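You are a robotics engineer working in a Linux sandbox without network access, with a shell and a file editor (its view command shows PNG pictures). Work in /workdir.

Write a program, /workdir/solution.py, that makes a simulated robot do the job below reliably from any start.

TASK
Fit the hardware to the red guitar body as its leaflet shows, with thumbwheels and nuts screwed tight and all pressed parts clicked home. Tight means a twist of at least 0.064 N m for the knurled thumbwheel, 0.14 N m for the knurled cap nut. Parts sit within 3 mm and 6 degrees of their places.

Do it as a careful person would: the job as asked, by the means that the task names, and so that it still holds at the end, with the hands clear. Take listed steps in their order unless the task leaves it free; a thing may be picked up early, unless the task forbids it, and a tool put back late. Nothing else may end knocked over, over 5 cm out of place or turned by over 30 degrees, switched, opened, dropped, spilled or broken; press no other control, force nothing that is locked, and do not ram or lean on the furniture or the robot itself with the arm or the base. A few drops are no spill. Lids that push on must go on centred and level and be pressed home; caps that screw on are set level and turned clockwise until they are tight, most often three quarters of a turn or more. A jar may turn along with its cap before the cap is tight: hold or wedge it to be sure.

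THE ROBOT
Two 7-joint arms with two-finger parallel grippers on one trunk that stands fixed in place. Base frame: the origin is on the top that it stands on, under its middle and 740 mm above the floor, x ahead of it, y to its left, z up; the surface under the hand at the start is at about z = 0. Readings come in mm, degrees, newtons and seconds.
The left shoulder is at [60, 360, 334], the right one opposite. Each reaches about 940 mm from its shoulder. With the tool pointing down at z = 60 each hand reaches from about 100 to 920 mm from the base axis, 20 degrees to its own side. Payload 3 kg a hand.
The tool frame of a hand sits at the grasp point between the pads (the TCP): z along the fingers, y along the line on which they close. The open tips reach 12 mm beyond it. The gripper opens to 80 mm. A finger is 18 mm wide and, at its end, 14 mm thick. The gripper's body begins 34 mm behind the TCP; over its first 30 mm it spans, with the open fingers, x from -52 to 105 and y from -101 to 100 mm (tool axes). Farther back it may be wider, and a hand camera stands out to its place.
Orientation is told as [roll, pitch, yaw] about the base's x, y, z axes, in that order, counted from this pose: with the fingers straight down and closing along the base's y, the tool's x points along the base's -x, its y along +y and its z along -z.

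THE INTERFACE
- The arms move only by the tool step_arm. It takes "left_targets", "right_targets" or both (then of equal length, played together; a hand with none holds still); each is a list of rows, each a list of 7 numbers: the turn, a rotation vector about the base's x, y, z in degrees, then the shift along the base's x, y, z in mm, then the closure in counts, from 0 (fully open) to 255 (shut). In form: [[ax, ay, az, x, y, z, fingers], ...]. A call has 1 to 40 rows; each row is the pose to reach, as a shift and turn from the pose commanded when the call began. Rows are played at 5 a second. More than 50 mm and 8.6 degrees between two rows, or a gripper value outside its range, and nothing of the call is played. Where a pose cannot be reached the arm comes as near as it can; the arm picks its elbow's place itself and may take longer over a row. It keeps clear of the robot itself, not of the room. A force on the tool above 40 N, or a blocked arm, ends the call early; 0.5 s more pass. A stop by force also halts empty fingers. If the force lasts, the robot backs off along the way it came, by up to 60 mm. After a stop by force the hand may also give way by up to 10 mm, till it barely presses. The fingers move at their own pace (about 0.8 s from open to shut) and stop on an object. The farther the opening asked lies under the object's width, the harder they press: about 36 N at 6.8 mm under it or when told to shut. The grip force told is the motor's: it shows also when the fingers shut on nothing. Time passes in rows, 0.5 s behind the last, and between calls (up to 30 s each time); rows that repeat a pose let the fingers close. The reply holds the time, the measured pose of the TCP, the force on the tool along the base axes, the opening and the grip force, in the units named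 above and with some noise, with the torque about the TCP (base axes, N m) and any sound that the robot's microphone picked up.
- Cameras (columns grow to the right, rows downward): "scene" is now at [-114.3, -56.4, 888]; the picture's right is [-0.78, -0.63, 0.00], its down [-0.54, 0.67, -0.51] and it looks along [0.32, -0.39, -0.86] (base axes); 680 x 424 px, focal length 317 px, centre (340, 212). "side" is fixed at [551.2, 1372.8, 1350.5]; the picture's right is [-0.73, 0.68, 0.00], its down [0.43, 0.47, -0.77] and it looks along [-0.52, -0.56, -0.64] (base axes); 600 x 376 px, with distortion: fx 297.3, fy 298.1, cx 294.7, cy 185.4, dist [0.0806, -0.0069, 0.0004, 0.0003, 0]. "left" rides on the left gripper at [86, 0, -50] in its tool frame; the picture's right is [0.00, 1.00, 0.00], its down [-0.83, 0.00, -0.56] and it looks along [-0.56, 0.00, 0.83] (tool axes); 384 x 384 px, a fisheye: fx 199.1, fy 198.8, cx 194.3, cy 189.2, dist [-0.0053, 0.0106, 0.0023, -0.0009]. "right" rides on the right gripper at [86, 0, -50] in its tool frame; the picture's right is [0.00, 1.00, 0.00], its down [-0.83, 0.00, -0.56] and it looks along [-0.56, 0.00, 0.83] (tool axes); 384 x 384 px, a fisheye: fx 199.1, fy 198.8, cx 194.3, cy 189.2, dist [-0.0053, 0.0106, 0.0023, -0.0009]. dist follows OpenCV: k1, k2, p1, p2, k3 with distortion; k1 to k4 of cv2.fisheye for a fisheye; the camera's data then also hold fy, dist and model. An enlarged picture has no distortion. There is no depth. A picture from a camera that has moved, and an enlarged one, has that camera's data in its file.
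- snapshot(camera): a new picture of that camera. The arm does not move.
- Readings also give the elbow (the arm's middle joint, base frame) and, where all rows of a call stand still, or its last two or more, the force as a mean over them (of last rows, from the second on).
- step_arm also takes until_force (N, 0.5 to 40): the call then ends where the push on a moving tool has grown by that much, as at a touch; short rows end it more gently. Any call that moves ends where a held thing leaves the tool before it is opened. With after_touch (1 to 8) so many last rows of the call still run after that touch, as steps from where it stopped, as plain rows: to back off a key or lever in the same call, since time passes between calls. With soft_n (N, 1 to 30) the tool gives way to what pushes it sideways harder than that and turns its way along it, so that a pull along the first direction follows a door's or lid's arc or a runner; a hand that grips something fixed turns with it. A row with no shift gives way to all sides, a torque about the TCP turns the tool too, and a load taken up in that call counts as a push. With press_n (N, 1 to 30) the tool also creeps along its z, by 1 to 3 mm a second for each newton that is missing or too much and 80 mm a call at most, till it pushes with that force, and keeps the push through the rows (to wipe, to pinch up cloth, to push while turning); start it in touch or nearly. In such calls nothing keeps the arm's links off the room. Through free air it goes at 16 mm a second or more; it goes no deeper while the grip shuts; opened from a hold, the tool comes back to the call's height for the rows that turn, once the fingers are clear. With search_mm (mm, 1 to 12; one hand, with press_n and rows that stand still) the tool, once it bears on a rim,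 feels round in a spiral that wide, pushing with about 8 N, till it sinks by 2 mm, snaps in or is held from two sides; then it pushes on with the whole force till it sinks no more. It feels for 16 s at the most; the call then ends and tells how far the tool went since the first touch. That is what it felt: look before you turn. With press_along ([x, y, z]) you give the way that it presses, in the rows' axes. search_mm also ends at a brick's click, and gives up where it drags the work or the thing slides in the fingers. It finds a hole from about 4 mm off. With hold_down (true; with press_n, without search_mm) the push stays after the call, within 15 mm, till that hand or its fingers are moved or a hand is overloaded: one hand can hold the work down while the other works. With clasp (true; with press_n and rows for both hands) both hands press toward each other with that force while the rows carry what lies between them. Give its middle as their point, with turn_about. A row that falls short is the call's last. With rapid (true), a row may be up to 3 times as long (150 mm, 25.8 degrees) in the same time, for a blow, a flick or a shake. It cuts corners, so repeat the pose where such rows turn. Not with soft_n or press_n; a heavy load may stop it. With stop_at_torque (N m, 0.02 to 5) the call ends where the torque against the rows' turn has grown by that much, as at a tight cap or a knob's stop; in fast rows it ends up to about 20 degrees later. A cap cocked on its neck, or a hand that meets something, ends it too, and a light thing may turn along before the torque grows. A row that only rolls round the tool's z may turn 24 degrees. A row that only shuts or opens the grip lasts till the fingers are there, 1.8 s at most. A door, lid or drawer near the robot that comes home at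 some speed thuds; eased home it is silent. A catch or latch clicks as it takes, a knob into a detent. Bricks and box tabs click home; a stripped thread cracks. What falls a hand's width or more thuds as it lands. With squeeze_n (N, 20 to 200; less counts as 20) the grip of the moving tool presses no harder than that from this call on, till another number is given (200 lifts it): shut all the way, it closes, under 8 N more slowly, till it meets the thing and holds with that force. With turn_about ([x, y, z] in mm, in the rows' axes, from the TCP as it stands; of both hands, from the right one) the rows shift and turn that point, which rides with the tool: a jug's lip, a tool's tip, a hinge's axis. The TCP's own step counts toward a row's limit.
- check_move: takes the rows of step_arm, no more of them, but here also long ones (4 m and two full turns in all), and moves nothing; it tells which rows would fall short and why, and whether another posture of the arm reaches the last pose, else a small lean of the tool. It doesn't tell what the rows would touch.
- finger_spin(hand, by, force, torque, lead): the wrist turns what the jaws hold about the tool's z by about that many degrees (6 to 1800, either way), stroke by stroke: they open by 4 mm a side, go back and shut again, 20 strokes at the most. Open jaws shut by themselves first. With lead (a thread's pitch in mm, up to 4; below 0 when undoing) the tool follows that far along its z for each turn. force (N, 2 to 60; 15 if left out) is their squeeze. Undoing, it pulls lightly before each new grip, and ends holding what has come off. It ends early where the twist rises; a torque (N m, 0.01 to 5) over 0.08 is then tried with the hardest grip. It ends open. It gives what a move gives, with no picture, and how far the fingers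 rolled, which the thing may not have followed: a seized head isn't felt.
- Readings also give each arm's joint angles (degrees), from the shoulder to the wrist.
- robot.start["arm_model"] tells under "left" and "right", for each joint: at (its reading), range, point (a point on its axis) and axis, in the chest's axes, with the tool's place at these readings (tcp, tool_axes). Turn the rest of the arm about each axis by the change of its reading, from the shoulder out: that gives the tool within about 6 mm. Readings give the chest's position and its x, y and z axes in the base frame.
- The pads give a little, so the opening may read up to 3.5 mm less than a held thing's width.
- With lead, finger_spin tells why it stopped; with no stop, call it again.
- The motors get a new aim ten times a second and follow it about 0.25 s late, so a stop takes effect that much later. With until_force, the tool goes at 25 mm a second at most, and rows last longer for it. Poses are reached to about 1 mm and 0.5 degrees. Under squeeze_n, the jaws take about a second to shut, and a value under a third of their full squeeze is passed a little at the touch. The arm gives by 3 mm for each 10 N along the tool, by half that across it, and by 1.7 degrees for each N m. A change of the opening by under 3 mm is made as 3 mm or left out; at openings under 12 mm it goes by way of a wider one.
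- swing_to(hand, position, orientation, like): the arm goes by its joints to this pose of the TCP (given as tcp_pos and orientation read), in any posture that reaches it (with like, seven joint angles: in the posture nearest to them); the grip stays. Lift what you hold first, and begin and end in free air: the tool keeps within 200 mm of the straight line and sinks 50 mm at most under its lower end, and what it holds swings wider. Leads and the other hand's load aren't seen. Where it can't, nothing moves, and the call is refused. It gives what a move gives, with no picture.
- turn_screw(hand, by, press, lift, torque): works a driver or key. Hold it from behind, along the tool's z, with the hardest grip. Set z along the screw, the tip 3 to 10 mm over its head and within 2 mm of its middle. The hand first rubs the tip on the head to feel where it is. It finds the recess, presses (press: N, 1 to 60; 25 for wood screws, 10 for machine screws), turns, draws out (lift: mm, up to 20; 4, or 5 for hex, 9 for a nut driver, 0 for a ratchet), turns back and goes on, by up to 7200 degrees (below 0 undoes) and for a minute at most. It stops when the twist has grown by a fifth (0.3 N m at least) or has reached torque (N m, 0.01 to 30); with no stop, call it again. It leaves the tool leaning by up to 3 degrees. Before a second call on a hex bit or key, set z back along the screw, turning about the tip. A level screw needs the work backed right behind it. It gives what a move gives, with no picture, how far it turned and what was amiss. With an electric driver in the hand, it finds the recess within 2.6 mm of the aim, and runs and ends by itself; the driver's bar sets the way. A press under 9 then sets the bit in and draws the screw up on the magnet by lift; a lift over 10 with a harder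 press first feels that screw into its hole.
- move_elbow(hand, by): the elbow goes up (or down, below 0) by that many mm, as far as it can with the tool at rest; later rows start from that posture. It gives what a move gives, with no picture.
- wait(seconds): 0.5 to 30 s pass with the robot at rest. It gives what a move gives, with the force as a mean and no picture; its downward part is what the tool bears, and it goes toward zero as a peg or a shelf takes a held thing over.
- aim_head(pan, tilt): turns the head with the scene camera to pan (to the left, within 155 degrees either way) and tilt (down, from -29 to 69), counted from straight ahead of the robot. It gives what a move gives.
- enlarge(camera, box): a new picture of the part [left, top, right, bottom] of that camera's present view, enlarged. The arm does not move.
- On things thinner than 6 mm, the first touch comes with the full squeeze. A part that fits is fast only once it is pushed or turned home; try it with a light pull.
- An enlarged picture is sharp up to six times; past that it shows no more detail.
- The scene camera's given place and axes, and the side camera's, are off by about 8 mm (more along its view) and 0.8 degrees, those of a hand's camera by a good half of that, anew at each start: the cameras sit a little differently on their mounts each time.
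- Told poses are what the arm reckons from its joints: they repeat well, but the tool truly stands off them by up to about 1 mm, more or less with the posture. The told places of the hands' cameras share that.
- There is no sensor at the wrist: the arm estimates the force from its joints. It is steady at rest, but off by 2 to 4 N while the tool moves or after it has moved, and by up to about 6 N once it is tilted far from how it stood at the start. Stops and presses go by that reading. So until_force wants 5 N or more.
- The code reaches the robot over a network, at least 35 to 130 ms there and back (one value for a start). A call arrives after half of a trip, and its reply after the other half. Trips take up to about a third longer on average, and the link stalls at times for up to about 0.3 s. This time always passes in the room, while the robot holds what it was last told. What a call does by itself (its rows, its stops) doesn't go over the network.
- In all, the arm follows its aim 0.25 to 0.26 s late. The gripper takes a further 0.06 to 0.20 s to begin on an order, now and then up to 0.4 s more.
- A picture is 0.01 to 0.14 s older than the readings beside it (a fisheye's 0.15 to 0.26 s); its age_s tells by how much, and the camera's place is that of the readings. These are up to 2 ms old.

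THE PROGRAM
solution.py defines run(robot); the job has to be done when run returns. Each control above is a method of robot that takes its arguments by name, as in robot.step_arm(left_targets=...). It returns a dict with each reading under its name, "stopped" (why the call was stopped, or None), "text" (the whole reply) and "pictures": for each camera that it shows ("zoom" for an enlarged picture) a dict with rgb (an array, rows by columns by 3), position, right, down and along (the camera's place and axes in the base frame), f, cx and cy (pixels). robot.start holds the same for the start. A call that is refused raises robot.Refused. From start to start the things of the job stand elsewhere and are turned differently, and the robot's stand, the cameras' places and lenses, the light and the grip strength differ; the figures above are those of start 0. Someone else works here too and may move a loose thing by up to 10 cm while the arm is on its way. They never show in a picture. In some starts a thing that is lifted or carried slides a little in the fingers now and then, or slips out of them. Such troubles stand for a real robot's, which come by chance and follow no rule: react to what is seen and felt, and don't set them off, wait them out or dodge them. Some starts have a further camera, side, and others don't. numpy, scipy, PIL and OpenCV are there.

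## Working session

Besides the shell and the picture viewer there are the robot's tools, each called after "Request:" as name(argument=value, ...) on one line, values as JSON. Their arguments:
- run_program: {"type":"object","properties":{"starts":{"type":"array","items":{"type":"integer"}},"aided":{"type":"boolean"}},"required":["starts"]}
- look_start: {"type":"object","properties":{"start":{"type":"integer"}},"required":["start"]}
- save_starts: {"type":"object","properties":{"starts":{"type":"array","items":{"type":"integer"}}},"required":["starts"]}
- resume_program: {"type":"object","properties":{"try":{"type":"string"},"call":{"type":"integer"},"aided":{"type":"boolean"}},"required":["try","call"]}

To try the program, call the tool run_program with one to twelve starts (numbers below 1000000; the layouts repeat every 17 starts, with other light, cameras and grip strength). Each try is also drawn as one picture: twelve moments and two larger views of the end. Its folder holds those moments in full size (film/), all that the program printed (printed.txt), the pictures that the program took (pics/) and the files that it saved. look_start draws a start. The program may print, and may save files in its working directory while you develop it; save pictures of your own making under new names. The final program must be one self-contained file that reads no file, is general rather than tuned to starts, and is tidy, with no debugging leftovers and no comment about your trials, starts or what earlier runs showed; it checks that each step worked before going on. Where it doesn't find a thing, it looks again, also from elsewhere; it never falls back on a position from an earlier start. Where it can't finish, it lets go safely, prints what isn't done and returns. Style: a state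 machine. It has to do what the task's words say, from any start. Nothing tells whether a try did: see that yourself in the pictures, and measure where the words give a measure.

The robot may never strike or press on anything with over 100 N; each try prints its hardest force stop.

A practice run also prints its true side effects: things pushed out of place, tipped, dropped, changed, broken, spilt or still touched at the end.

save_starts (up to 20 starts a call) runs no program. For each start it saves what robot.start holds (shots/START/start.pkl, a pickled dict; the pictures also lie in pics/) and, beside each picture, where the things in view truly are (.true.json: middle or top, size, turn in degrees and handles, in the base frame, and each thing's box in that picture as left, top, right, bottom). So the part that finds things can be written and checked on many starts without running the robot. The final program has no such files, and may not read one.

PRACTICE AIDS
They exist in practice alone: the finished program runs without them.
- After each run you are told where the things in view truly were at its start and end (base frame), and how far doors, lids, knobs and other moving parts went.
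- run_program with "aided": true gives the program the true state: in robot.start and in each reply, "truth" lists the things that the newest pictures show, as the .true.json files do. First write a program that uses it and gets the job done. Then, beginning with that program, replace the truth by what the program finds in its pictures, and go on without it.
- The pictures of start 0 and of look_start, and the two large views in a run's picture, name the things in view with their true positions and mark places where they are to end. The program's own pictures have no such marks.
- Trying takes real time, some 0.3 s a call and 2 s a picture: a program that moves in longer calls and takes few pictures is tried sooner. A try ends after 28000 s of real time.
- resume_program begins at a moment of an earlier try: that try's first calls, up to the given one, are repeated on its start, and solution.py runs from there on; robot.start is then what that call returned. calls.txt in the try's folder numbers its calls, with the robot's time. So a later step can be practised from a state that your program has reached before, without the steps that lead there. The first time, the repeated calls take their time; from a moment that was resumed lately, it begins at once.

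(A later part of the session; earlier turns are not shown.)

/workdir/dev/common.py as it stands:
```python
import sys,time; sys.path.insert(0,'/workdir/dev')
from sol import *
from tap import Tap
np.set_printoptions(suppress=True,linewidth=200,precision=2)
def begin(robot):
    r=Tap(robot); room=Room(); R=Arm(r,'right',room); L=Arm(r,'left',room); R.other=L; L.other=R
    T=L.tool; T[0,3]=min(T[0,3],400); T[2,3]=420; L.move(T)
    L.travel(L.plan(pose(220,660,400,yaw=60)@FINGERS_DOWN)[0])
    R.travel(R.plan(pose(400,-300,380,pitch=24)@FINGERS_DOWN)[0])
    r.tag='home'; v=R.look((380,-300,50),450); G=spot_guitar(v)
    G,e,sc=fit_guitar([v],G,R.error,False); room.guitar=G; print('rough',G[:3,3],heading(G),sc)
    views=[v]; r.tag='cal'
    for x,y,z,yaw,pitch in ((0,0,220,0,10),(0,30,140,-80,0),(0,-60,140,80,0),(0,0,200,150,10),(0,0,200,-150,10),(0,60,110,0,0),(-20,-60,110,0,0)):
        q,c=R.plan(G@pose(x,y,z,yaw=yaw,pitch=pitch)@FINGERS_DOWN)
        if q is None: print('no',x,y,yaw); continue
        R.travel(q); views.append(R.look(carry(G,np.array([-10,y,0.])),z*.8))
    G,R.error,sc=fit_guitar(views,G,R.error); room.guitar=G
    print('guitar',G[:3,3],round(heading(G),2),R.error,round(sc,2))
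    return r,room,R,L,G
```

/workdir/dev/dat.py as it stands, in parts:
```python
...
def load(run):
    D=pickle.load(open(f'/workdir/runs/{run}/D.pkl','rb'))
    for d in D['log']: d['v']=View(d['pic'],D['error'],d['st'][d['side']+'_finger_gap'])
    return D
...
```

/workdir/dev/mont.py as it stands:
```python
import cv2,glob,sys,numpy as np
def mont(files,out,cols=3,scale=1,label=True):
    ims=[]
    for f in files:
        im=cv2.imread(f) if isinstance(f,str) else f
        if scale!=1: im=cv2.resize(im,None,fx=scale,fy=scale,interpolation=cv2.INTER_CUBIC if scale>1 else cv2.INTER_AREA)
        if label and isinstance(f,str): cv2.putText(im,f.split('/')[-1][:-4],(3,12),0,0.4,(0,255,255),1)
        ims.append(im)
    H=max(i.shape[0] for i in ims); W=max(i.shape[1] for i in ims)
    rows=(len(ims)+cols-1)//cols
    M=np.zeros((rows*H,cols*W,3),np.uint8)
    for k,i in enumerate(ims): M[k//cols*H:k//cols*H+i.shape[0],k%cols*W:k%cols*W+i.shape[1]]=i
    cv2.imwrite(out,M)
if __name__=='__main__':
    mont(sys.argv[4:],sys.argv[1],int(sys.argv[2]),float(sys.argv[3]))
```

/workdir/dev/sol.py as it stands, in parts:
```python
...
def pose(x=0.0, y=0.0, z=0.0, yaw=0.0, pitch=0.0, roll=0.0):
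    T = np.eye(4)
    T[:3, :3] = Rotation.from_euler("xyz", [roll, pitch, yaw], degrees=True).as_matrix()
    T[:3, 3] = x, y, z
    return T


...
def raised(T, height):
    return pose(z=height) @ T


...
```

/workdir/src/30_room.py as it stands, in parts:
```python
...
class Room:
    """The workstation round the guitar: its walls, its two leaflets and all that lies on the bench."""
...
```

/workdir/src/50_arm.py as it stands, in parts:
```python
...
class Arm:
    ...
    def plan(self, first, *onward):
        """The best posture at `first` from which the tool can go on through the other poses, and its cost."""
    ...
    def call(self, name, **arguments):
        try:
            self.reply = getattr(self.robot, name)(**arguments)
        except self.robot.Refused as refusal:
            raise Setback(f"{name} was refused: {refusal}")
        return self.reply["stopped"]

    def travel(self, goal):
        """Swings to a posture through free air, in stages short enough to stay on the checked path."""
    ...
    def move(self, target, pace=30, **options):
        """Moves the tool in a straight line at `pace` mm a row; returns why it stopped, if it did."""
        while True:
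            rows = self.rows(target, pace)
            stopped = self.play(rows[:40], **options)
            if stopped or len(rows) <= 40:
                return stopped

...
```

Request:
run_program(starts=[7,15,24,0,14,32])

```text
start 7: the program crashed; ended at 47 s after 32 calls; force stops 0; side effects: none; picture: runs/016_start7/film.png
truly, at the start (base frame, mm): gold pickup middle [192.0, 50.0, 10.0], turned -114.0 degrees; black pickup middle [166.0, -208.0, 10.0], turned -50.0 degrees; preamp battery middle [306.0, -136.0, 9.0], turned 23.0 degrees; guitar bridge middle [197.0, -422.0, 8.0], turned -22.0 degrees; gold tailpiece middle [126.0, -620.0, 7.0], turned -163.0 degrees; cream pickup ring middle [446.0, 28.0, 18.0], turned -110.0 degrees; cream pickup ring middle [417.0, -51.0, 18.0], turned -110.0 degrees; white pickguard middle [523.0, -42.0, 16.0], turned -110.0 degrees; four-pot control panel middle [315.0, -748.0, 15.0], turned 3.0 degrees; black control knob middle [327.0, -582.0, 9.0], turned -94.0 degrees; black control knob middle [463.0, -575.0, 9.0], turned 75.0 degrees; toggle switch middle [678.0, -762.0, 19.0], turned 127.0 degrees; gold output jack middle [367.0, -644.0, 13.0], turned -80.0 degrees; knurled thumbwheel middle [184.0, -776.0, 4.0], turned -46.0 degrees; knurled cap nut middle [635.0, 2.0, 8.0], turned 4.0 degrees; knurled cap nut middle [509.0, -165.0, 8.0], turned 38.0 degrees
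truly, at the end (base frame, mm): gold pickup middle [192.0, 50.0, 10.0], turned -114.0 degrees; black pickup middle [166.0, -208.0, 10.0], turned -50.0 degrees; preamp battery middle [306.0, -136.0, 9.0], turned 23.0 degrees; guitar bridge middle [197.0, -422.0, 8.0], turned -22.0 degrees; gold tailpiece middle [126.0, -620.0, 7.0], turned -163.0 degrees; cream pickup ring middle [446.0, 28.0, 18.0], turned -110.0 degrees; cream pickup ring middle [417.0, -51.0, 18.0], turned -110.0 degrees; white pickguard middle [523.0, -42.0, 16.0], turned -110.0 degrees; four-pot control panel middle [315.0, -748.0, 15.0], turned 3.0 degrees; black control knob middle [327.0, -582.0, 9.0], turned -94.0 degrees; black control knob middle [575.0, -690.0, 9.0], turned -67.0 degrees; black control knob middle [613.0, -736.0, 9.0], turned -123.0 degrees; toggle switch middle [678.0, -762.0, 19.0], turned 127.0 degrees; orange switch cap middle [465.0, -738.0, 31.0], turned -87.0 degrees; gold output jack middle [367.0, -644.0, 13.0], turned -80.0 degrees; knurled thumbwheel middle [184.0, -776.0, 4.0], turned -46.0 degrees
rough [ 382.64 -392.17   50.  ] -0.4358456729552617 1.0
guitar [ 381.41 -397.63   50.  ] -0.04 [-4.43 -2.12 -1.77 -0.    0.02 -0.36 -0.01 -0.05 -0.  ] 0.97
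PICK tailpiece [ 126. -620.    0.]
   choose (np.float64(242.1059707525496), np.int64(2), array([-20.38, -55.75, -76.55, 171.59, -71.27,  58.09,  43.  ]), np.float64(50.884517669677734))
Traceback (most recent call last):
  File "/workdir/dev/sol.py", line 785, in call
    self.reply = getattr(self.robot, name)(**arguments)
                 ~~~~~~~~~~~~~~~~~~~~~~~~~^^^^^^^^^^^^^
  File "/workdir/dev/tap.py", line 9, in call
    r=f(**k)
Refused: it found no way there; nothing moved

During handling of the above exception, another exception occurred:

Traceback (most recent call last):
  File "solution.py", line 30, in run
    fit(TAILPIECE,pose(0,-90),23.3,'press'); fit(CAP_NUT,pose(41,-90,13),23.3,'screw',1.5); fit(CAP_NUT,pose(-41,-90,13),23.3,'screw')
    ~~~^^^^^^^^^^^^^^^^^^^^^^^^^^^^^^^^^^^^
  File "solution.py", line 7, in fit
    p=get(k); held=pick_up(R,room,p,dx); W,held,seat=bring(R,room,p,held,seat,entry,yaws)
                   ~~~~~~~^^^^^^^^^^^^^
  File "/workdir/dev/exp.py", line 28, in pick_up
    R.travel(q); views=[]
    ~~~~~~~~^^^
  File "/workdir/dev/sol.py", line 799, in travel
    if self.call("swing_to", hand=self.side, position=T[:3, 3].tolist(),
       ~~~~~~~~~^^^^^^^^^^^^^^^^^^^^^^^^^^^^^^^^^^^^^^^^^^^^^^^^^^^^^^^^
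  File "/workdir/dev/sol.py", line 787, in call
    raise Setback(f"{name} was refused: {refusal}")
sol.Setback: swing_to was refused: it found no way there; nothing moved

start 15: the program crashed; ended at 45 s after 30 calls; force stops 0; side effects: none; picture: runs/016_start15/film.png
truly, at the start (base frame, mm): gold pickup middle [221.0, 4.0, 10.0], turned -28.0 degrees; black pickup middle [165.0, -194.0, 10.0], turned -134.0 degrees; preamp battery middle [194.0, -324.0, 9.0], turned 125.0 degrees; guitar bridge middle [555.0, -659.0, 8.0], turned 0.0 degrees; gold tailpiece middle [61.0, -586.0, 7.0], turned -81.0 degrees; cream pickup ring middle [387.0, 1.0, 18.0], turned -72.0 degrees; cream pickup ring middle [412.0, -79.0, 18.0], turned -72.0 degrees; white pickguard middle [490.0, -8.0, 16.0], turned -72.0 degrees; four-pot control panel middle [320.0, -760.0, 15.0], turned 0.0 degrees; black control knob middle [270.0, -570.0, 9.0], turned -73.0 degrees; black control knob middle [502.0, -563.0, 9.0], turned -22.0 degrees; toggle switch middle [370.0, -644.0, 19.0], turned -22.0 degrees; gold output jack middle [694.0, -738.0, 13.0], turned -94.0 degrees; knurled thumbwheel middle [540.0, -745.0, 4.0], turned -11.0 degrees; knurled cap nut middle [504.0, -177.0, 8.0], turned -144.0 degrees; knurled thumbwheel middle [403.0, -812.0, 4.0], turned 104.0 degrees
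truly, at the end (base frame, mm): gold pickup middle [221.0, 4.0, 10.0], turned -28.0 degrees; black pickup middle [165.0, -194.0, 10.0], turned -134.0 degrees; preamp battery middle [194.0, -324.0, 9.0], turned 125.0 degrees; guitar bridge middle [555.0, -659.0, 8.0], turned 0.0 degrees; gold tailpiece middle [61.0, -586.0, 7.0], turned -81.0 degrees; cream pickup ring middle [387.0, 1.0, 18.0], turned -72.0 degrees; cream pickup ring middle [412.0, -79.0, 18.0], turned -72.0 degrees; white pickguard middle [490.0, -8.0, 16.0], turned -72.0 degrees; four-pot control panel middle [320.0, -760.0, 15.0], turned 0.0 degrees; black control knob middle [665.0, -804.0, 9.0], turned -87.0 degrees; black control knob middle [270.0, -570.0, 9.0], turned -73.0 degrees; toggle switch middle [370.0, -644.0, 19.0], turned -22.0 degrees; orange switch cap middle [457.0, -755.0, 31.0], turned -90.0 degrees; knurled thumbwheel middle [540.0, -745.0, 4.0], turned -11.0 degrees; knurled cap nut middle [504.0, -177.0, 8.0], turned -144.0 degrees; knurled thumbwheel middle [403.0, -812.0, 4.0], turned 104.0 degrees
rough [ 381.88 -394.33   50.  ] 0.1672277078927843 1.0
guitar [ 380.47 -397.06   50.  ] 0.21 [-0.78 -1.5  -2.62 -0.18 -0.31 -0.04  0.    0.03 -0.  ] 0.97
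PICK thumbwheel [ 403. -812.    0.]
   choose (inf,)
Traceback (most recent call last):
  File "solution.py", line 32, in run
    fit(THUMBWHEEL,pose(37,-44,3.2),21,'screw',1.5); fit(THUMBWHEEL,pose(-37,-44,3.2),21,'screw'); fit(BRIDGE,pose(0,-44,10.2),21,'press')
    ~~~^^^^^^^^^^^^^^^^^^^^^^^^^^^^^^^^^^^^^^^^^^^^
  File "solution.py", line 7, in fit
    p=get(k); held=pick_up(R,room,p,dx); W,held,seat=bring(R,room,p,held,seat,entry,yaws)
                   ~~~~~~~^^^^^^^^^^^^^
  File "/workdir/dev/exp.py", line 27, in pick_up
    i,q=choose(R,part.pose@G,gap,Relief(room,part.pose[:3,3],part),np.abs(G[:,0,3])*3*(k.symmetry>0),140)
        ~~~~~~^^^^^^^^^^^^^^^^^^^^^^^^^^^^^^^^^^^^^^^^^^^^^^^^^^^^^^^^^^^^^^^^^^^^^^^^^^^^^^^^^^^^^^^^^^^
  File "/workdir/dev/exp.py", line 22, in choose
    print('   choose',best); return best[1],best[2]
                                    ~~~~^^^
IndexError: tuple index out of range

start 24: the program crashed; ended at 53 s after 43 calls; force stops 0; side effects: gb battery is still touched; picture: runs/016_start24/film.png
truly, at the start (base frame, mm): gold pickup middle [192.0, 50.0, 10.0], turned -114.0 degrees; black pickup middle [166.0, -208.0, 10.0], turned -50.0 degrees; preamp battery middle [306.0, -136.0, 9.0], turned 23.0 degrees; guitar bridge middle [197.0, -422.0, 8.0], turned -22.0 degrees; gold tailpiece middle [126.0, -620.0, 7.0], turned -163.0 degrees; cream pickup ring middle [446.0, 28.0, 18.0], turned -110.0 degrees; cream pickup ring middle [417.0, -51.0, 18.0], turned -110.0 degrees; white pickguard middle [523.0, -42.0, 16.0], turned -110.0 degrees; four-pot control panel middle [315.0, -748.0, 15.0], turned 3.0 degrees; black control knob middle [327.0, -582.0, 9.0], turned -94.0 degrees; black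 control knob middle [463.0, -575.0, 9.0], turned 75.0 degrees; black control knob middle [575.0, -690.0, 9.0], turned -67.0 degrees; black control knob middle [613.0, -736.0, 9.0], turned -123.0 degrees; toggle switch middle [678.0, -762.0, 19.0], turned 127.0 degrees; gold output jack middle [367.0, -644.0, 13.0], turned -80.0 degrees; knurled thumbwheel middle [184.0, -776.0, 4.0], turned -46.0 degrees
truly, at the end (base frame, mm): gold pickup middle [192.0, 50.0, 10.0], turned -114.0 degrees; black pickup middle [166.0, -208.0, 10.0], turned -50.0 degrees; preamp battery middle [418.0, -157.0, 166.0], turned -15.0 degrees; guitar bridge middle [197.0, -422.0, 8.0], turned -22.0 degrees; gold tailpiece middle [126.0, -620.0, 7.0], turned -163.0 degrees; cream pickup ring middle [446.0, 28.0, 18.0], turned -110.0 degrees; cream pickup ring middle [417.0, -51.0, 18.0], turned -110.0 degrees; white pickguard middle [523.0, -42.0, 16.0], turned -110.0 degrees; four-pot control panel middle [315.0, -748.0, 15.0], turned 3.0 degrees; black control knob middle [575.0, -690.0, 9.0], turned -67.0 degrees; gold output jack middle [367.0, -644.0, 13.0], turned -80.0 degrees; knurled cap nut middle [635.0, 2.0, 8.0], turned 4.0 degrees; knurled cap nut middle [509.0, -165.0, 8.0], turned 38.0 degrees; ribbed parts board middle [474.0, -27.0, 7.0], turned -110.0 degrees; guitar body leaflet middle [643.0, -375.0, 183.0], turned -90.0 degrees; long gold pole piece middle [343.0, 134.0, 17.0], turned -90.0 degrees
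 0.2 [-0.06 -0.03 -0.    0.    0.    0.03] | right joints allow a turn about the tool's z of: [150.0, -280.0]
   shut tcp [ 306.5 -136.    23. ] F [0.  1.2 0.8] gap 25.0 grip 37.9  | right joints allow a turn about the tool's z of: [150.0, -280.0]
   up tcp [ 306.  -136.5  139.7] F [ 0.1  0.3 -1.4] gap 25.0 grip 38.2  | right joints allow a turn about the tool's z of: [140.0, -270.0]
   in hand [-1.01  0.09  0.46  0.12  1.17 -0.08] [-0.48  0.04 23.43] 0.83
   choose (np.float64(511.7546108332937), np.int64(0), array([ 93.32,  -8.56, -76.07, 153.18, 161.1 , -30.5 , -56.  ]), np.float64(2.2695916268085483))
Traceback (most recent call last):
  File "/workdir/dev/sol.py", line 785, in call
    self.reply = getattr(self.robot, name)(**arguments)
                 ~~~~~~~~~~~~~~~~~~~~~~~~~^^^^^^^^^^^^^
  File "/workdir/dev/tap.py", line 9, in call
    r=f(**k)
Refused: it found no way there; nothing moved

During handling of the above exception, another exception occurred:

Traceback (most recent call last):
  File "solution.py", line 34, in run
    fit(BATTERY,pose(-78,78,-14,yaw=-90),0,'push'); fit(PICKGUARD,pose(-78.3,79.4,5,yaw=90.55),10,'push',spots=((0,-13),))
    ~~~^^^^^^^^^^^^^^^^^^^^^^^^^^^^^^^^^^^^^^^^^^^
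  File "solution.py", line 7, in fit
    p=get(k); held=pick_up(R,room,p,dx); W,held,seat=bring(R,room,p,held,seat,entry,yaws)
                                                     ~~~~~^^^^^^^^^^^^^^^^^^^^^^^^^^^^^^^
  File "/workdir/dev/exp.py", line 55, in bring
    R.travel(q); seat=S[i]; R.move(raised(G@seat@inverse(held),entry-seat[2,3]+14))
    ~~~~~~~~^^^
  File "/workdir/dev/sol.py", line 799, in travel
    if self.call("swing_to", hand=self.side, position=T[:3, 3].tolist(),
       ~~~~~~~~~^^^^^^^^^^^^^^^^^^^^^^^^^^^^^^^^^^^^^^^^^^^^^^^^^^^^^^^^
  File "/workdir/dev/sol.py", line 787, in call
    raise Setback(f"{name} was refused: {refusal}")
sol.Setback: swing_to was refused: it found no way there; nothing moved

start 0: the program crashed; ended at 66 s after 45 calls; force stops 0; side effects: gb pickup1 is still touched; picture: runs/016_start0/film.png
truly, at the start (base frame, mm): gold pickup middle [143.0, -46.0, 10.0], turned 72.0 degrees; black pickup middle [213.0, -177.0, 10.0], turned 136.0 degrees; preamp battery middle [189.0, -374.0, 9.0], turned 98.0 degrees; guitar bridge middle [194.0, -528.0, 8.0], turned 47.0 degrees; gold tailpiece middle [151.0, -675.0, 7.0], turned 139.0 degrees; cream pickup ring middle [408.0, -82.0, 18.0], turned -81.0 degrees; cream pickup ring middle [421.0, -164.0, 18.0], turned -81.0 degrees; white pickguard middle [509.0, -106.0, 16.0], turned -81.0 degrees; four-pot control panel middle [287.0, -892.0, 15.0], turned 169.0 degrees; black control knob middle [226.0, -633.0, 9.0], turned -38.0 degrees; black control knob middle [291.0, -691.0, 9.0], turned 130.0 degrees; black control knob middle [517.0, -830.0, 9.0], turned -83.0 degrees; toggle switch middle [410.0, -766.0, 19.0], turned -3.0 degrees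; orange switch cap middle [466.0, -819.0, 31.0], turned -91.0 degrees; gold output jack middle [233.0, -723.0, 13.0], turned 173.0 degrees; knurled thumbwheel middle [295.0, -751.0, 4.0], turned 135.0 degrees
truly, at the end (base frame, mm): gold pickup middle [143.0, -46.0, 10.0], turned 72.0 degrees; black pickup middle [389.0, -157.0, 160.0], turned 67.0 degrees; preamp battery middle [189.0, -374.0, 9.0], turned 98.0 degrees; guitar bridge middle [194.0, -528.0, 8.0], turned 47.0 degrees; gold tailpiece middle [151.0, -675.0, 7.0], turned 139.0 degrees; cream pickup ring middle [408.0, -82.0, 18.0], turned -81.0 degrees; cream pickup ring middle [421.0, -164.0, 18.0], turned -81.0 degrees; white pickguard middle [509.0, -106.0, 16.0], turned -81.0 degrees; four-pot control panel middle [287.0, -892.0, 15.0], turned 169.0 degrees; black control knob middle [517.0, -830.0, 9.0], turned -83.0 degrees; toggle switch middle [410.0, -766.0, 19.0], turned -3.0 degrees; orange switch cap middle [466.0, -819.0, 31.0], turned -91.0 degrees; knurled cap nut middle [422.0, -278.0, 8.0], turned -79.0 degrees; knurled cap nut middle [620.0, -131.0, 8.0], turned -64.0 degrees; ribbed parts board middle [459.0, -116.0, 7.0], turned -81.0 degrees; long gold pole piece middle [343.0, 34.0, 17.0], turned -90.0 degrees
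0.5   0.1   0.3   0.12] | right joints allow a turn about the tool's z of: [210.0, -160.0]
   shut tcp [ 219.7 -169.6   24.8] F [ 0.5 -0.3  0.5] gap 37.4 grip 35.5  | right joints allow a turn about the tool's z of: [210.0, -160.0]
   up tcp [ 219.8 -170.1  140. ] F [ 0.4  0.  -1.4] gap 37.4 grip 36.1  | right joints allow a turn about the tool's z of: [160.0, -190.0]
   in hand [-0.83  0.33  0.14 -0.09  0.33 -0.01] [-10.47   0.37  24.51] 0.85
   choose (np.float64(284.477389090119), np.int64(0), array([-23.13, -14.55,  -0.91, 167.36,  -0.86,  27.1 , -23.  ]), np.float64(2.634905353792341))
Traceback (most recent call last):
  File "/workdir/dev/sol.py", line 785, in call
    self.reply = getattr(self.robot, name)(**arguments)
                 ~~~~~~~~~~~~~~~~~~~~~~~~~^^^^^^^^^^^^^
  File "/workdir/dev/tap.py", line 9, in call
    r=f(**k)
Refused: it found no way there; nothing moved

During handling of the above exception, another exception occurred:

Traceback (most recent call last):
  File "solution.py", line 36, in run
    fit(BLACK_PICKUP,pose(0,0,-12),0,'push'); fit(GOLD_PICKUP,pose(0,88,-12),0,'push'); fit(RING,pose(0,0,0),8.6,'push',spots=((0,33),(0,-33)))
    ~~~^^^^^^^^^^^^^^^^^^^^^^^^^^^^^^^^^^^^^
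  File "solution.py", line 7, in fit
    p=get(k); held=pick_up(R,room,p,dx); W,held,seat=bring(R,room,p,held,seat,entry,yaws)
                                                     ~~~~~^^^^^^^^^^^^^^^^^^^^^^^^^^^^^^^
  File "/workdir/dev/exp.py", line 55, in bring
    R.travel(q); seat=S[i]; R.move(raised(G@seat@inverse(held),entry-seat[2,3]+14))
    ~~~~~~~~^^^
  File "/workdir/dev/sol.py", line 799, in travel
    if self.call("swing_to", hand=self.side, position=T[:3, 3].tolist(),
       ~~~~~~~~~^^^^^^^^^^^^^^^^^^^^^^^^^^^^^^^^^^^^^^^^^^^^^^^^^^^^^^^^
  File "/workdir/dev/sol.py", line 787, in call
    raise Setback(f"{name} was refused: {refusal}")
sol.Setback: swing_to was refused: it found no way there; nothing moved

start 14: the program ran to its end; ended at 161 s after 120 calls; force stops 0; side effects: none; picture: runs/016_start14/film.png
truly, at the start (base frame, mm): gold pickup middle [165.0, -236.0, 10.0], turned -48.0 degrees; black pickup middle [191.0, -56.0, 10.0], turned 169.0 degrees; preamp battery middle [254.0, -17.0, 9.0], turned 95.0 degrees; guitar bridge middle [158.0, -463.0, 8.0], turned -23.0 degrees; gold tailpiece middle [117.0, -577.0, 7.0], turned 156.0 degrees; cream pickup ring middle [407.0, -16.0, 18.0], turned -97.0 degrees; cream pickup ring middle [397.0, -100.0, 18.0], turned -97.0 degrees; white pickguard middle [497.0, -67.0, 16.0], turned -97.0 degrees; four-pot control panel middle [229.0, -766.0, 15.0], turned 163.0 degrees; black control knob middle [522.0, -382.0, 9.0], turned 37.0 degrees; black control knob middle [284.0, -605.0, 9.0], turned -29.0 degrees; black control knob middle [214.0, -679.0, 9.0], turned 126.0 degrees; toggle switch middle [438.0, -783.0, 19.0], turned -113.0 degrees; gold output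 jack middle [469.0, -644.0, 13.0], turned -167.0 degrees; knurled thumbwheel middle [212.0, -572.0, 4.0], turned -37.0 degrees; knurled cap nut middle [312.0, 15.0, 8.0], turned 38.0 degrees
truly, at the end (base frame, mm): gold pickup middle [165.0, -236.0, 10.0], turned -48.0 degrees; black pickup middle [191.0, -56.0, 10.0], turned 169.0 degrees; preamp battery middle [254.0, -17.0, 9.0], turned 95.0 degrees; guitar bridge middle [158.0, -463.0, 8.0], turned -23.0 degrees; gold tailpiece middle [117.0, -577.0, 7.0], turned 156.0 degrees; cream pickup ring middle [407.0, -16.0, 18.0], turned -97.0 degrees; cream pickup ring middle [397.0, -100.0, 18.0], turned -97.0 degrees; white pickguard middle [497.0, -67.0, 16.0], turned -97.0 degrees; four-pot control panel middle [229.0, -766.0, 15.0], turned 163.0 degrees; black control knob middle [522.0, -382.0, 9.0], turned 37.0 degrees; black control knob middle [214.0, -679.0, 9.0], turned 126.0 degrees; toggle switch middle [468.0, -250.0, 54.0], turned 22.0 degrees; orange switch cap middle [468.0, -250.0, 70.0], turned -91.0 degrees; gold output jack middle [338.0, -540.0, 48.0], turned -21.0 degrees; knurled cap nut middle [312.0, 15.0, 8.0], turned 38.0 degrees; knurled cap nut middle [309.0, -163.0, 8.0], turned -175.0 degrees
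.5] F [-0.4 -2.   0.5] gap 9.6 grip 36.6  | right joints allow a turn about the tool's z of: [140.0, -270.0]
   up tcp [ 368.8 -752.1  139.8] F [-0.3 -1.3 -1.7] gap 9.6 grip 37.1  | right joints allow a turn about the tool's z of: [110.0, -230.0]
   in hand [ 2.12  0.55  0.04  0.04 -4.73  0.  ] [ 1.11  0.54 13.72] 0.43
   choose (np.float64(129.56672244713587), np.int64(0), array([  0.88,  -1.27,  13.43, 151.66,   9.24,  30.53,  76.  ]), np.float64(3.773349273899484))
   in hand [0.31 0.06 0.06 0.05 0.97 0.  ] [ 1.65  0.59 13.75] 0.3
   guitar [-0.16  0.21  0.1  -0.07  0.01 -0.03] 0.55
   in tcp [ 468.8 -252.    87.5] F [-1.5 -2.   0.4] gap 9.6 grip 37.0 rel [ 0.98  0.14 12.77] | right joints allow a turn about the tool's z of: [40.0, -340.0] / stopped in row 5 (right hand): the force on the tool changed by as much as was asked; the commanded pose now lies on the row's line, as far along as the tool got
   search tcp [ 467.9 -249.7   77.2] F [-0.1 -0.4 -1.3] gap 9.6 grip 36.5 rel [0.08 2.44 2.47] | right joints allow a turn about the tool's z of: [40.0, -340.0] / the right tool went since the first touch: [-0.1, 2.5, -10.4] / heard: snap / stopped in row 5 (right hand): it sank and bears again, or is held from two sides; the commanded pose is now the measured one
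   press10 tcp [ 467.9 -249.6   77.1] F [-4.2 -0.8  9.3] gap 9.6 grip 37.6 rel [0.08 2.54 2.37] | right joints allow a turn about the tool's z of: [80.0, -340.0]
   press20 tcp [ 467.9 -249.6   76.8] F [-7.4 -1.1 17.9] gap 9.6 grip 37.3 rel [0.08 2.54 2.07] | right joints allow a turn about the tool's z of: [80.0, -340.0]
   press30 tcp [ 468.  -249.6   73.4] F [-8.8 -3.  30.8] gap 9.6 grip 37.1 rel [ 0.18  2.54 -1.33] | right joints allow a turn about the tool's z of: [80.0, -340.0]
   pull tcp [ 467.9 -249.5   73.4] F [-3.3 -1.8 14.9] gap 9.6 grip 36.9 rel [ 0.08  2.64 -1.33] | right joints allow a turn about the tool's z of: [80.0, -340.0]
   in tcp [ 467.9 -249.5   73.5] F [ 0.   0.2 -0.5] gap 9.6 grip 36.9 rel [ 0.08  2.64 -1.23] | right joints allow a turn about the tool's z of: [80.0, -340.0] / stopped in row 3 (right hand): the force on the tool changed by as much as was asked; the commanded pose now lies on the row's line, as far along as the tool got
   open tcp [ 467.8 -249.5   73.5] F [-0.1  0.1 -1.2] gap 14.6 grip 0.1  | right joints allow a turn about the tool's z of: [80.0, -340.0]
   guitar [ 0.   -0.14  0.01 -0.03  0.01  0.02] 0.42
   ON [-0.06  0.55  0.77 -0.05 -0.13 -0.  ] 0.58

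start 32: the program crashed; ended at 41 s after 29 calls; force stops 0; side effects: none; picture: runs/016_start32/film.png
truly, at the start (base frame, mm): gold pickup middle [221.0, 4.0, 10.0], turned -28.0 degrees; black pickup middle [165.0, -194.0, 10.0], turned -134.0 degrees; preamp battery middle [194.0, -324.0, 9.0], turned 125.0 degrees; guitar bridge middle [555.0, -659.0, 8.0], turned 0.0 degrees; gold tailpiece middle [61.0, -586.0, 7.0], turned -81.0 degrees; cream pickup ring middle [387.0, 1.0, 18.0], turned -72.0 degrees; cream pickup ring middle [412.0, -79.0, 18.0], turned -72.0 degrees; white pickguard middle [490.0, -8.0, 16.0], turned -72.0 degrees; four-pot control panel middle [320.0, -760.0, 15.0], turned 0.0 degrees; black control knob middle [665.0, -804.0, 9.0], turned -87.0 degrees; black control knob middle [270.0, -570.0, 9.0], turned -73.0 degrees; black control knob middle [627.0, -686.0, 9.0], turned 48.0 degrees; toggle switch middle [370.0, -644.0, 19.0], turned -22.0 degrees; orange switch cap middle [457.0, -755.0, 31.0], turned -90.0 degrees; gold output jack middle [694.0, -738.0, 13.0], turned -94.0 degrees; knurled thumbwheel middle [540.0, -745.0, 4.0], turned -11.0 degrees
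truly, at the end (base frame, mm): gold pickup middle [221.0, 4.0, 10.0], turned -28.0 degrees; black pickup middle [165.0, -194.0, 10.0], turned -134.0 degrees; preamp battery middle [194.0, -324.0, 9.0], turned 125.0 degrees; guitar bridge middle [555.0, -659.0, 8.0], turned 0.0 degrees; gold tailpiece middle [61.0, -586.0, 7.0], turned -81.0 degrees; cream pickup ring middle [387.0, 1.0, 18.0], turned -72.0 degrees; cream pickup ring middle [412.0, -79.0, 18.0], turned -72.0 degrees; white pickguard middle [490.0, -8.0, 16.0], turned -72.0 degrees; four-pot control panel middle [320.0, -760.0, 15.0], turned 0.0 degrees; black control knob middle [665.0, -804.0, 9.0], turned -87.0 degrees; black control knob middle [270.0, -570.0, 9.0], turned -73.0 degrees; toggle switch middle [370.0, -644.0, 19.0], turned -22.0 degrees; orange switch cap middle [457.0, -755.0, 31.0], turned -90.0 degrees; knurled thumbwheel middle [540.0, -745.0, 4.0], turned -11.0 degrees; knurled cap nut middle [504.0, -177.0, 8.0], turned -144.0 degrees; knurled thumbwheel middle [403.0, -812.0, 4.0], turned 104.0 degrees
rough [ 380.28 -398.56   50.  ] 0.298675649747709 1.0
guitar [ 379.61 -397.11   50.  ] 0.1 [ 4.09 -1.11  3.02  0.06 -0.01  0.   -0.05 -0.02 -0.2 ] 0.97
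PICK control panel [ 320. -760.    0.]
   choose (inf,)
Traceback (most recent call last):
  File "solution.py", line 40, in run
    fit(PANEL,pose(-92,-66,-12,yaw=90),0,'push'); fit(KNOB,pose(-92,-47,4.7),17.5,'press'); fit(KNOB,pose(-92,-85,4.7),17.5,'press',1.5)
    ~~~^^^^^^^^^^^^^^^^^^^^^^^^^^^^^^^^^^^^^^^^^
  File "solution.py", line 7, in fit
    p=get(k); held=pick_up(R,room,p,dx); W,held,seat=bring(R,room,p,held,seat,entry,yaws)
                   ~~~~~~~^^^^^^^^^^^^^
  File "/workdir/dev/exp.py", line 27, in pick_up
    i,q=choose(R,part.pose@G,gap,Relief(room,part.pose[:3,3],part),np.abs(G[:,0,3])*3*(k.symmetry>0),140)
        ~~~~~~^^^^^^^^^^^^^^^^^^^^^^^^^^^^^^^^^^^^^^^^^^^^^^^^^^^^^^^^^^^^^^^^^^^^^^^^^^^^^^^^^^^^^^^^^^^
  File "/workdir/dev/exp.py", line 22, in choose
    print('   choose',best); return best[1],best[2]
                                    ~~~~^^^
IndexError: tuple index out of range
```

```bash
cd /workdir && sed -e 's/right joints allow[^]]*]//; s/; the commanded pose.*//' runs/016_start14/printed.txt | cut -c1-260 | head -52; for n in 7 24 0; do tail -n 3 runs/016_start$n/calls.txt | cut -c1-330; done; python3 dev/mont.py pics/a.png 6 0.8 runs/016_start14/o*.png; python3 -c "
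import pickle; s=pickle.load(open('shots/0/start.pkl','rb')); print(s['arm_model']['right']['range'])"
```

```text
rough [ 381.68 -399.71   50.  ] 0.4349376640769296 1.0
guitar [ 379.98 -397.04   50.  ] 0.13 [ 3.73  0.67  0.16  0.07 -0.13  0.03  0.07 -0.01 -0.28] 0.97
PICK toggle switch [ 438. -783.    0.]
   choose (np.float64(84.96464840177634), np.int64(28), array([-46.19,  19.38,  -2.04, 123.74,   1.13,  36.9 ,  31.  ]), np.float64(13.598237891674671))
   seen [ 0.15 -0.81  0.   -0.   -0.    0.  ] 0.63
   seen [ 0.03  0.84  1.83 -0.    0.   -0.  ] 0.13
   down tcp [ 437.8 -782.6   29. ] F [ 0.6  0.1 -0.3] gap 24.0 grip 0.1 [ 0.43 -0.31 -0.   -0.   -0.1  -0.  ] | 
   shut tcp [ 437.8 -782.6   29. ] F [0.3 0.8 0.9] gap 14.6 grip 37.2  | 
   up tcp [ 437.2 -782.4  138.9] F [ 0.5 -0.9 -2.1] gap 14.6 grip 36.3  | 
   in hand [ 0.42  0.34  0.61 -0.02  0.11 -0.  ] [ 0.09  0.35 27.78] 0.59
   choose (np.float64(59.70791024947279), np.int64(9), array([ -3.95,  -1.53,  19.18, 152.27,   1.28,  29.01, -41.  ]), np.float64(5.220138718420287))
   in hand [-0.24  0.    0.32 -0.01  0.12  0.  ] [-0.09  0.36 28.1 ] 0.6
   guitar [ 0.02 -0.13  0.1  -0.    0.   -0.  ] 0.16
   in tcp [ 468.2 -249.9   77.6] F [ 0.   0.3 -0.8] gap 14.6 grip 37.2 rel [ 0.34  0.25 13.4 ] |  / stopped in row 6 (right hand): the force on the tool changed by as much as was asked
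   search tcp [ 467.6 -250.7   65.8] F [-0.2  0.8 -2.2] gap 14.6 grip 37.3 rel [-0.26 -0.55  1.6 ] |  / the right tool went since the first touch: [-0.3, -0.7, 0.3] / stopped in row 5 (right hand): it sank and bears again, or is held from two sides
   press10 tcp [ 467.9 -250.3   65.5] F [-3.8 -0.4  9.9] gap 14.6 grip 37.3 rel [ 0.04 -0.15  1.3 ] | 
   press20 tcp [ 467.7 -250.2   64.3] F [-6.7 -1.7 18.2] gap 14.6 grip 37.2 rel [-0.16 -0.05  0.1 ] |  / heard: snap
   press30 tcp [ 467.7 -250.2   64.2] F [-10.5  -2.4  29.8] gap 14.6 grip 37.1 rel [-0.16 -0.05 -0.  ] | 
   pull tcp [ 467.7 -250.2   64.2] F [-5.1 -1.1 13.1] gap 14.6 grip 36.4 rel [-0.16 -0.05 -0.  ] | 
   in tcp [ 467.7 -250.2   64.2] F [ 1.9  3.8 -1.9] gap 14.6 grip 37.4 rel [-0.16 -0.05 -0.  ] |  / stopped in row 2 (right hand): the force on the tool changed by as much as was asked
   open tcp [ 466.8 -251.3   64.3] F [-0.1 -0.1 -1.1] gap 19.7 grip 0.1  | 
   guitar [ 0.98 -0.22  0.14  0.    0.    1.09] 0.07
   ON [-1.16 -0.02 -0.27 -0.12  0.03 -0.  ] 0.59
PICK output jack [ 469. -644.    0.]
   choose (np.float64(34.24554147156733), np.int64(0), array([-33.85,  10.26,  -0.92, 137.97,   0.31,  31.77, -35.  ]), np.float64(33.549490731133275))
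   seen [ 0.47 -0.43  0.   -0.   -0.    0.  ] 0.74
   seen [-1.16  0.11  2.74  0.    0.    0.  ] 0.34
   down tcp [ 467.7 -643.5   29.3] F [-0.1  0.2 -0.2] gap 23.8 grip 0.1 [ 0.61  0.82 -0.3   0.1  -0.2   0.  ] | 
   shut tcp [ 467.7 -643.6   29.4] F [0.  0.  0.1] gap 15.1 grip 37.0  | 
   up tcp [ 467.2 -643.4  140.1] F [ 1.3 -1.6 -1.3] gap 15.1 grip 37.2  | 
   in hand [-2.25  0.33  2.35 -0.    0.58 -0.  ] [-2.5   0.33 28.92] 0.65
   choose (np.float64(72.67344620674545), np.int64(9), array([ -29.37,  -15.01,   -4.23,  167.41,   -1.77,   28.32, -167.  ]), np.float64(8.139561691775143))
   in hand [-0.05  0.05  0.04 -0.07 -0.17 -0.  ] [-2.64  0.41 28.94] 0.68
   guitar [-0.08 -0.33  0.31  0.01 -0.03  0.06] 0.49
   in tcp [ 341.  -541.9   78.2] F [-0.3 -0.5  0.1] gap 15.1 grip 36.8 rel [ 0.07 -0.28 12.98] |  / stopped in row 5 (right hand): the force on the tool changed by as much as was asked
   search tcp [ 340.6 -542.2   68.4] F [-0.3  0.3 -1.9] gap 15.1 grip 37.3 rel [-0.33 -0.58  3.18] |  / the right tool went since the first touch: [0.0, -0.2, -9.0] / stopped in row 5 (right hand): it sank and bears again, or is held from two sides
   press10 tcp [ 340.6 -542.2   68.4] F [-2.9  2.   7.9] gap 15.1 grip 37.1 rel [-0.33 -0.58  3.18] | 
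   press20 tcp [ 340.5 -541.9   64.2] F [-5.8  3.7 20.1] gap 15.1 grip 36.7 rel [-0.43 -0.28 -1.02] |  / heard: snap
   press30 tcp [ 340.5 -541.9   64. ] F [-8.   5.2 30.1] gap 15.1 grip 37.1 rel [-0.43 -0.28 -1.22] | 
   pull tcp [ 340.5 -541.8   64. ] F [-3.6  2.1 11.5] gap 15.1 grip 37.2 rel [-0.43 -0.18 -1.22] | 
   in tcp [ 340.5 -541.8   64. ] F [-4.3  2.6 14.4] gap 15.1 grip 37.0 rel [-0.43 -0.18 -1.22] | 
   open tcp [ 340.4 -541.8   64.2] F [ 0.2 -0.2 -1.4] gap 20.2 grip 0.1  | 
   guitar [-0.69 -0.49  0.73 -0.19  0.21  0.19] 0.58
   ON [ 0.94  0.47 -0.86 -0.1  -0.83  0.  ] 0.61
PICK switch cap [ 369. -754.   22.]
   choose (np.float64(40.71445485801162), np.int64(29), array([-43.29,  10.75,  -8.38, 137.41,   2.94,  31.99,  16.  ]), np.float64(39.544193267822266))
   seen [ 0.07  0.53  0.    0.   -0.   -0.  ] 0.63
   seen [-0.07  0.88  2.09  0.   -0.    0.  ] 0.53
   down tcp [ 369.1 -752.6   37.8] F [-0.4 -2.3  0.2] gap 19.0 grip 0.1 [-0.04  0.09  0.2   0.2  -0.3  -0.2 ] | 
   shut tcp [ 369.1 -752.6   37.5] F [-0.4 -2.   0.5] gap 9.6 grip 36.6  | 
   up tcp [ 368.8 -752.1  139.8] F [-0.3 -1.3 -1.7] gap 9.6 grip 37.1  | 
   in hand [ 2.12  0.55  0.04  0.04 -4.73  0.  ] [ 1.11  0.54 13.72] 0.43
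29 44.5 s wait
30 44.6 s enlarge
31 46.9 s swing_to
40 50.8 s step_arm
41 50.9 s enlarge
42 53.0 s swing_to
42 63.9 s step_arm
43 64.0 s enlarge
44 66.2 s swing_to
[[-164.0, 164.0], [-99.0, 99.0], [-164.0, 164.0], [6.0, 174.0], [-164.0, 164.0], [-33.0, 179.0], [-209.0, 119.0]]
```

View /workdir/pics/a.png

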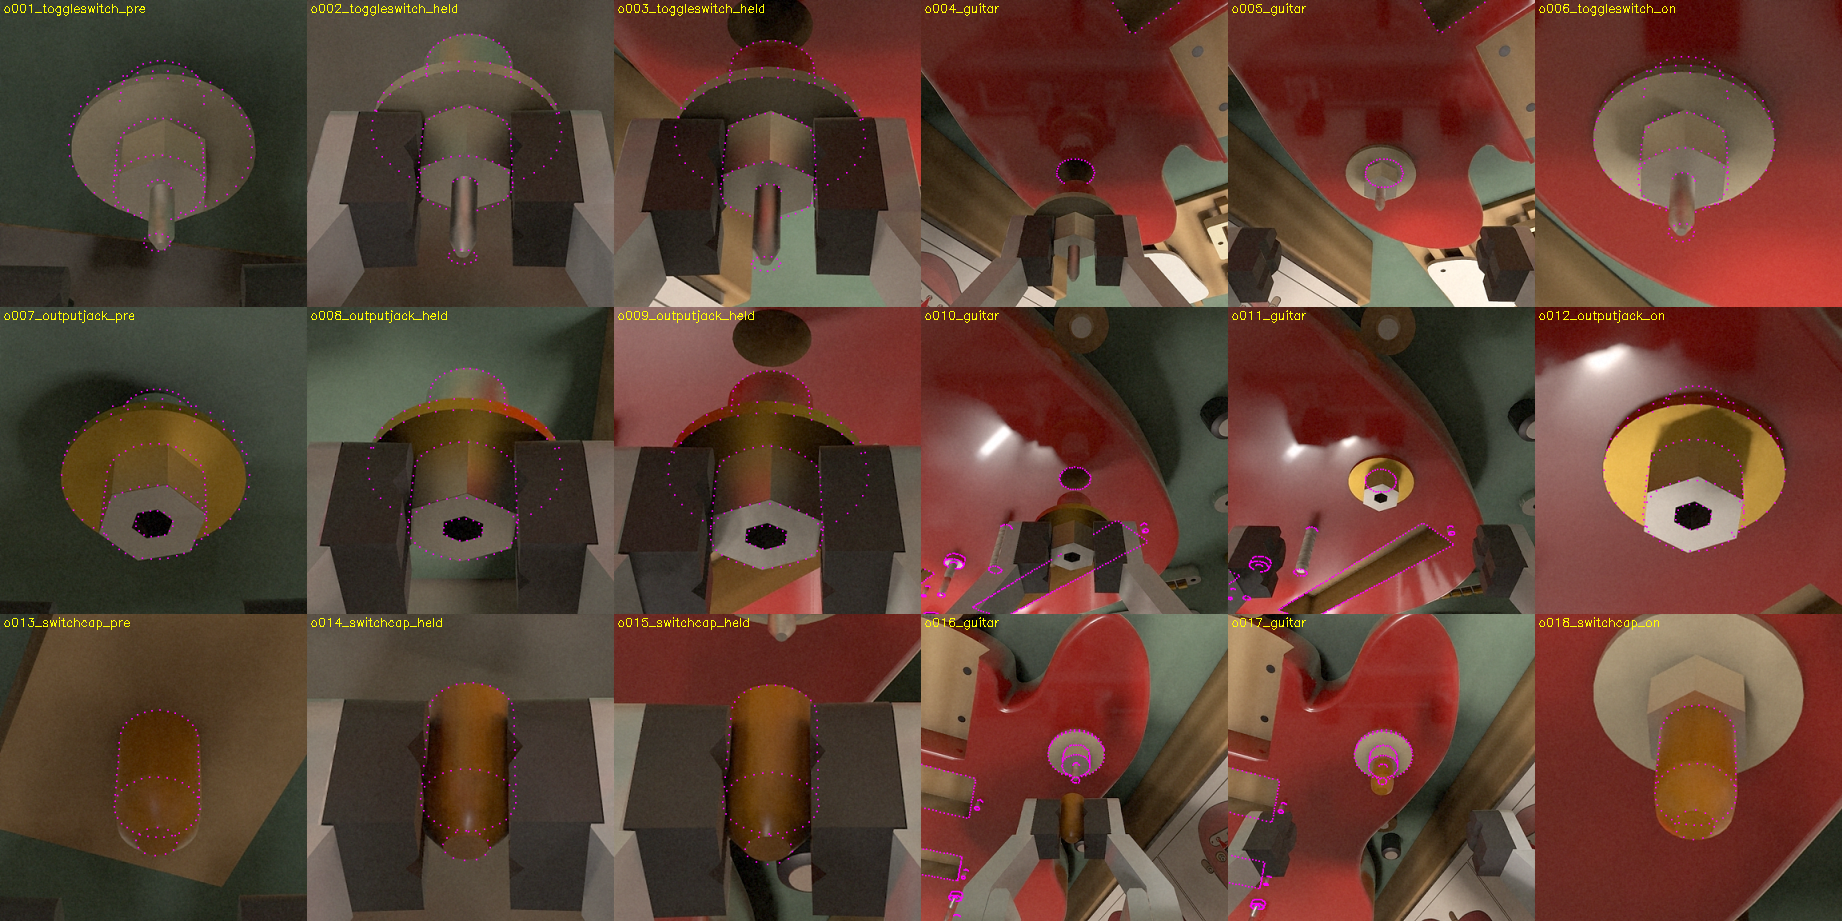

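```bash
cd /workdir
cat > solution.py <<'E'
import sys; sys.path.insert(0,'/workdir/dev')
from exp import *
def run(robot):
    r=Tap(robot); room=Room(); R=Arm(r,'right',room); L=Arm(r,'left',room); R.other=L; L.other=R
    T=L.tool; T[0,3]=min(T[0,3],400); T[2,3]=420; L.move(T)
    L.travel(L.plan(pose(220,660,400,yaw=60)@FINGERS_DOWN)[0])
    room.guitar=pickle.load(open('/workdir/dev/truth.pkl','rb'))[N%17]['G']
    log=[]; call=R.call
    def c(name,**k):
        q0=R.joints
        try:
            s=call(name,**k)
            if name=='swing_to': log.append((q0,k['like'],R.joints,True))
            if name=='wait': log[-1]=(*log[-1][:2],R.joints,True)
            return s
        except Setback as e: log.append((q0,k['like'],R.joints,False)); raise
    R.call=c; rng=np.random.default_rng(N)
    for i in range(45):
        a=rng.uniform(-1.4,1.4); d=rng.uniform(130,330) if i%2 else rng.uniform(230,450)
        T=pose(60+d*np.cos(a),-360+d*np.sin(a),140,yaw=rng.uniform(-180,180))@FINGERS_DOWN
        q,cost=R.plan(T,raised(T,-80))
        if q is None: continue
        try: R.travel(q)
        except Setback as e: pass
    pickle.dump(log,open('sw.pkl','wb')); print(len(log),sum(not l[3] for l in log))
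E
```

```text
(no output)
```

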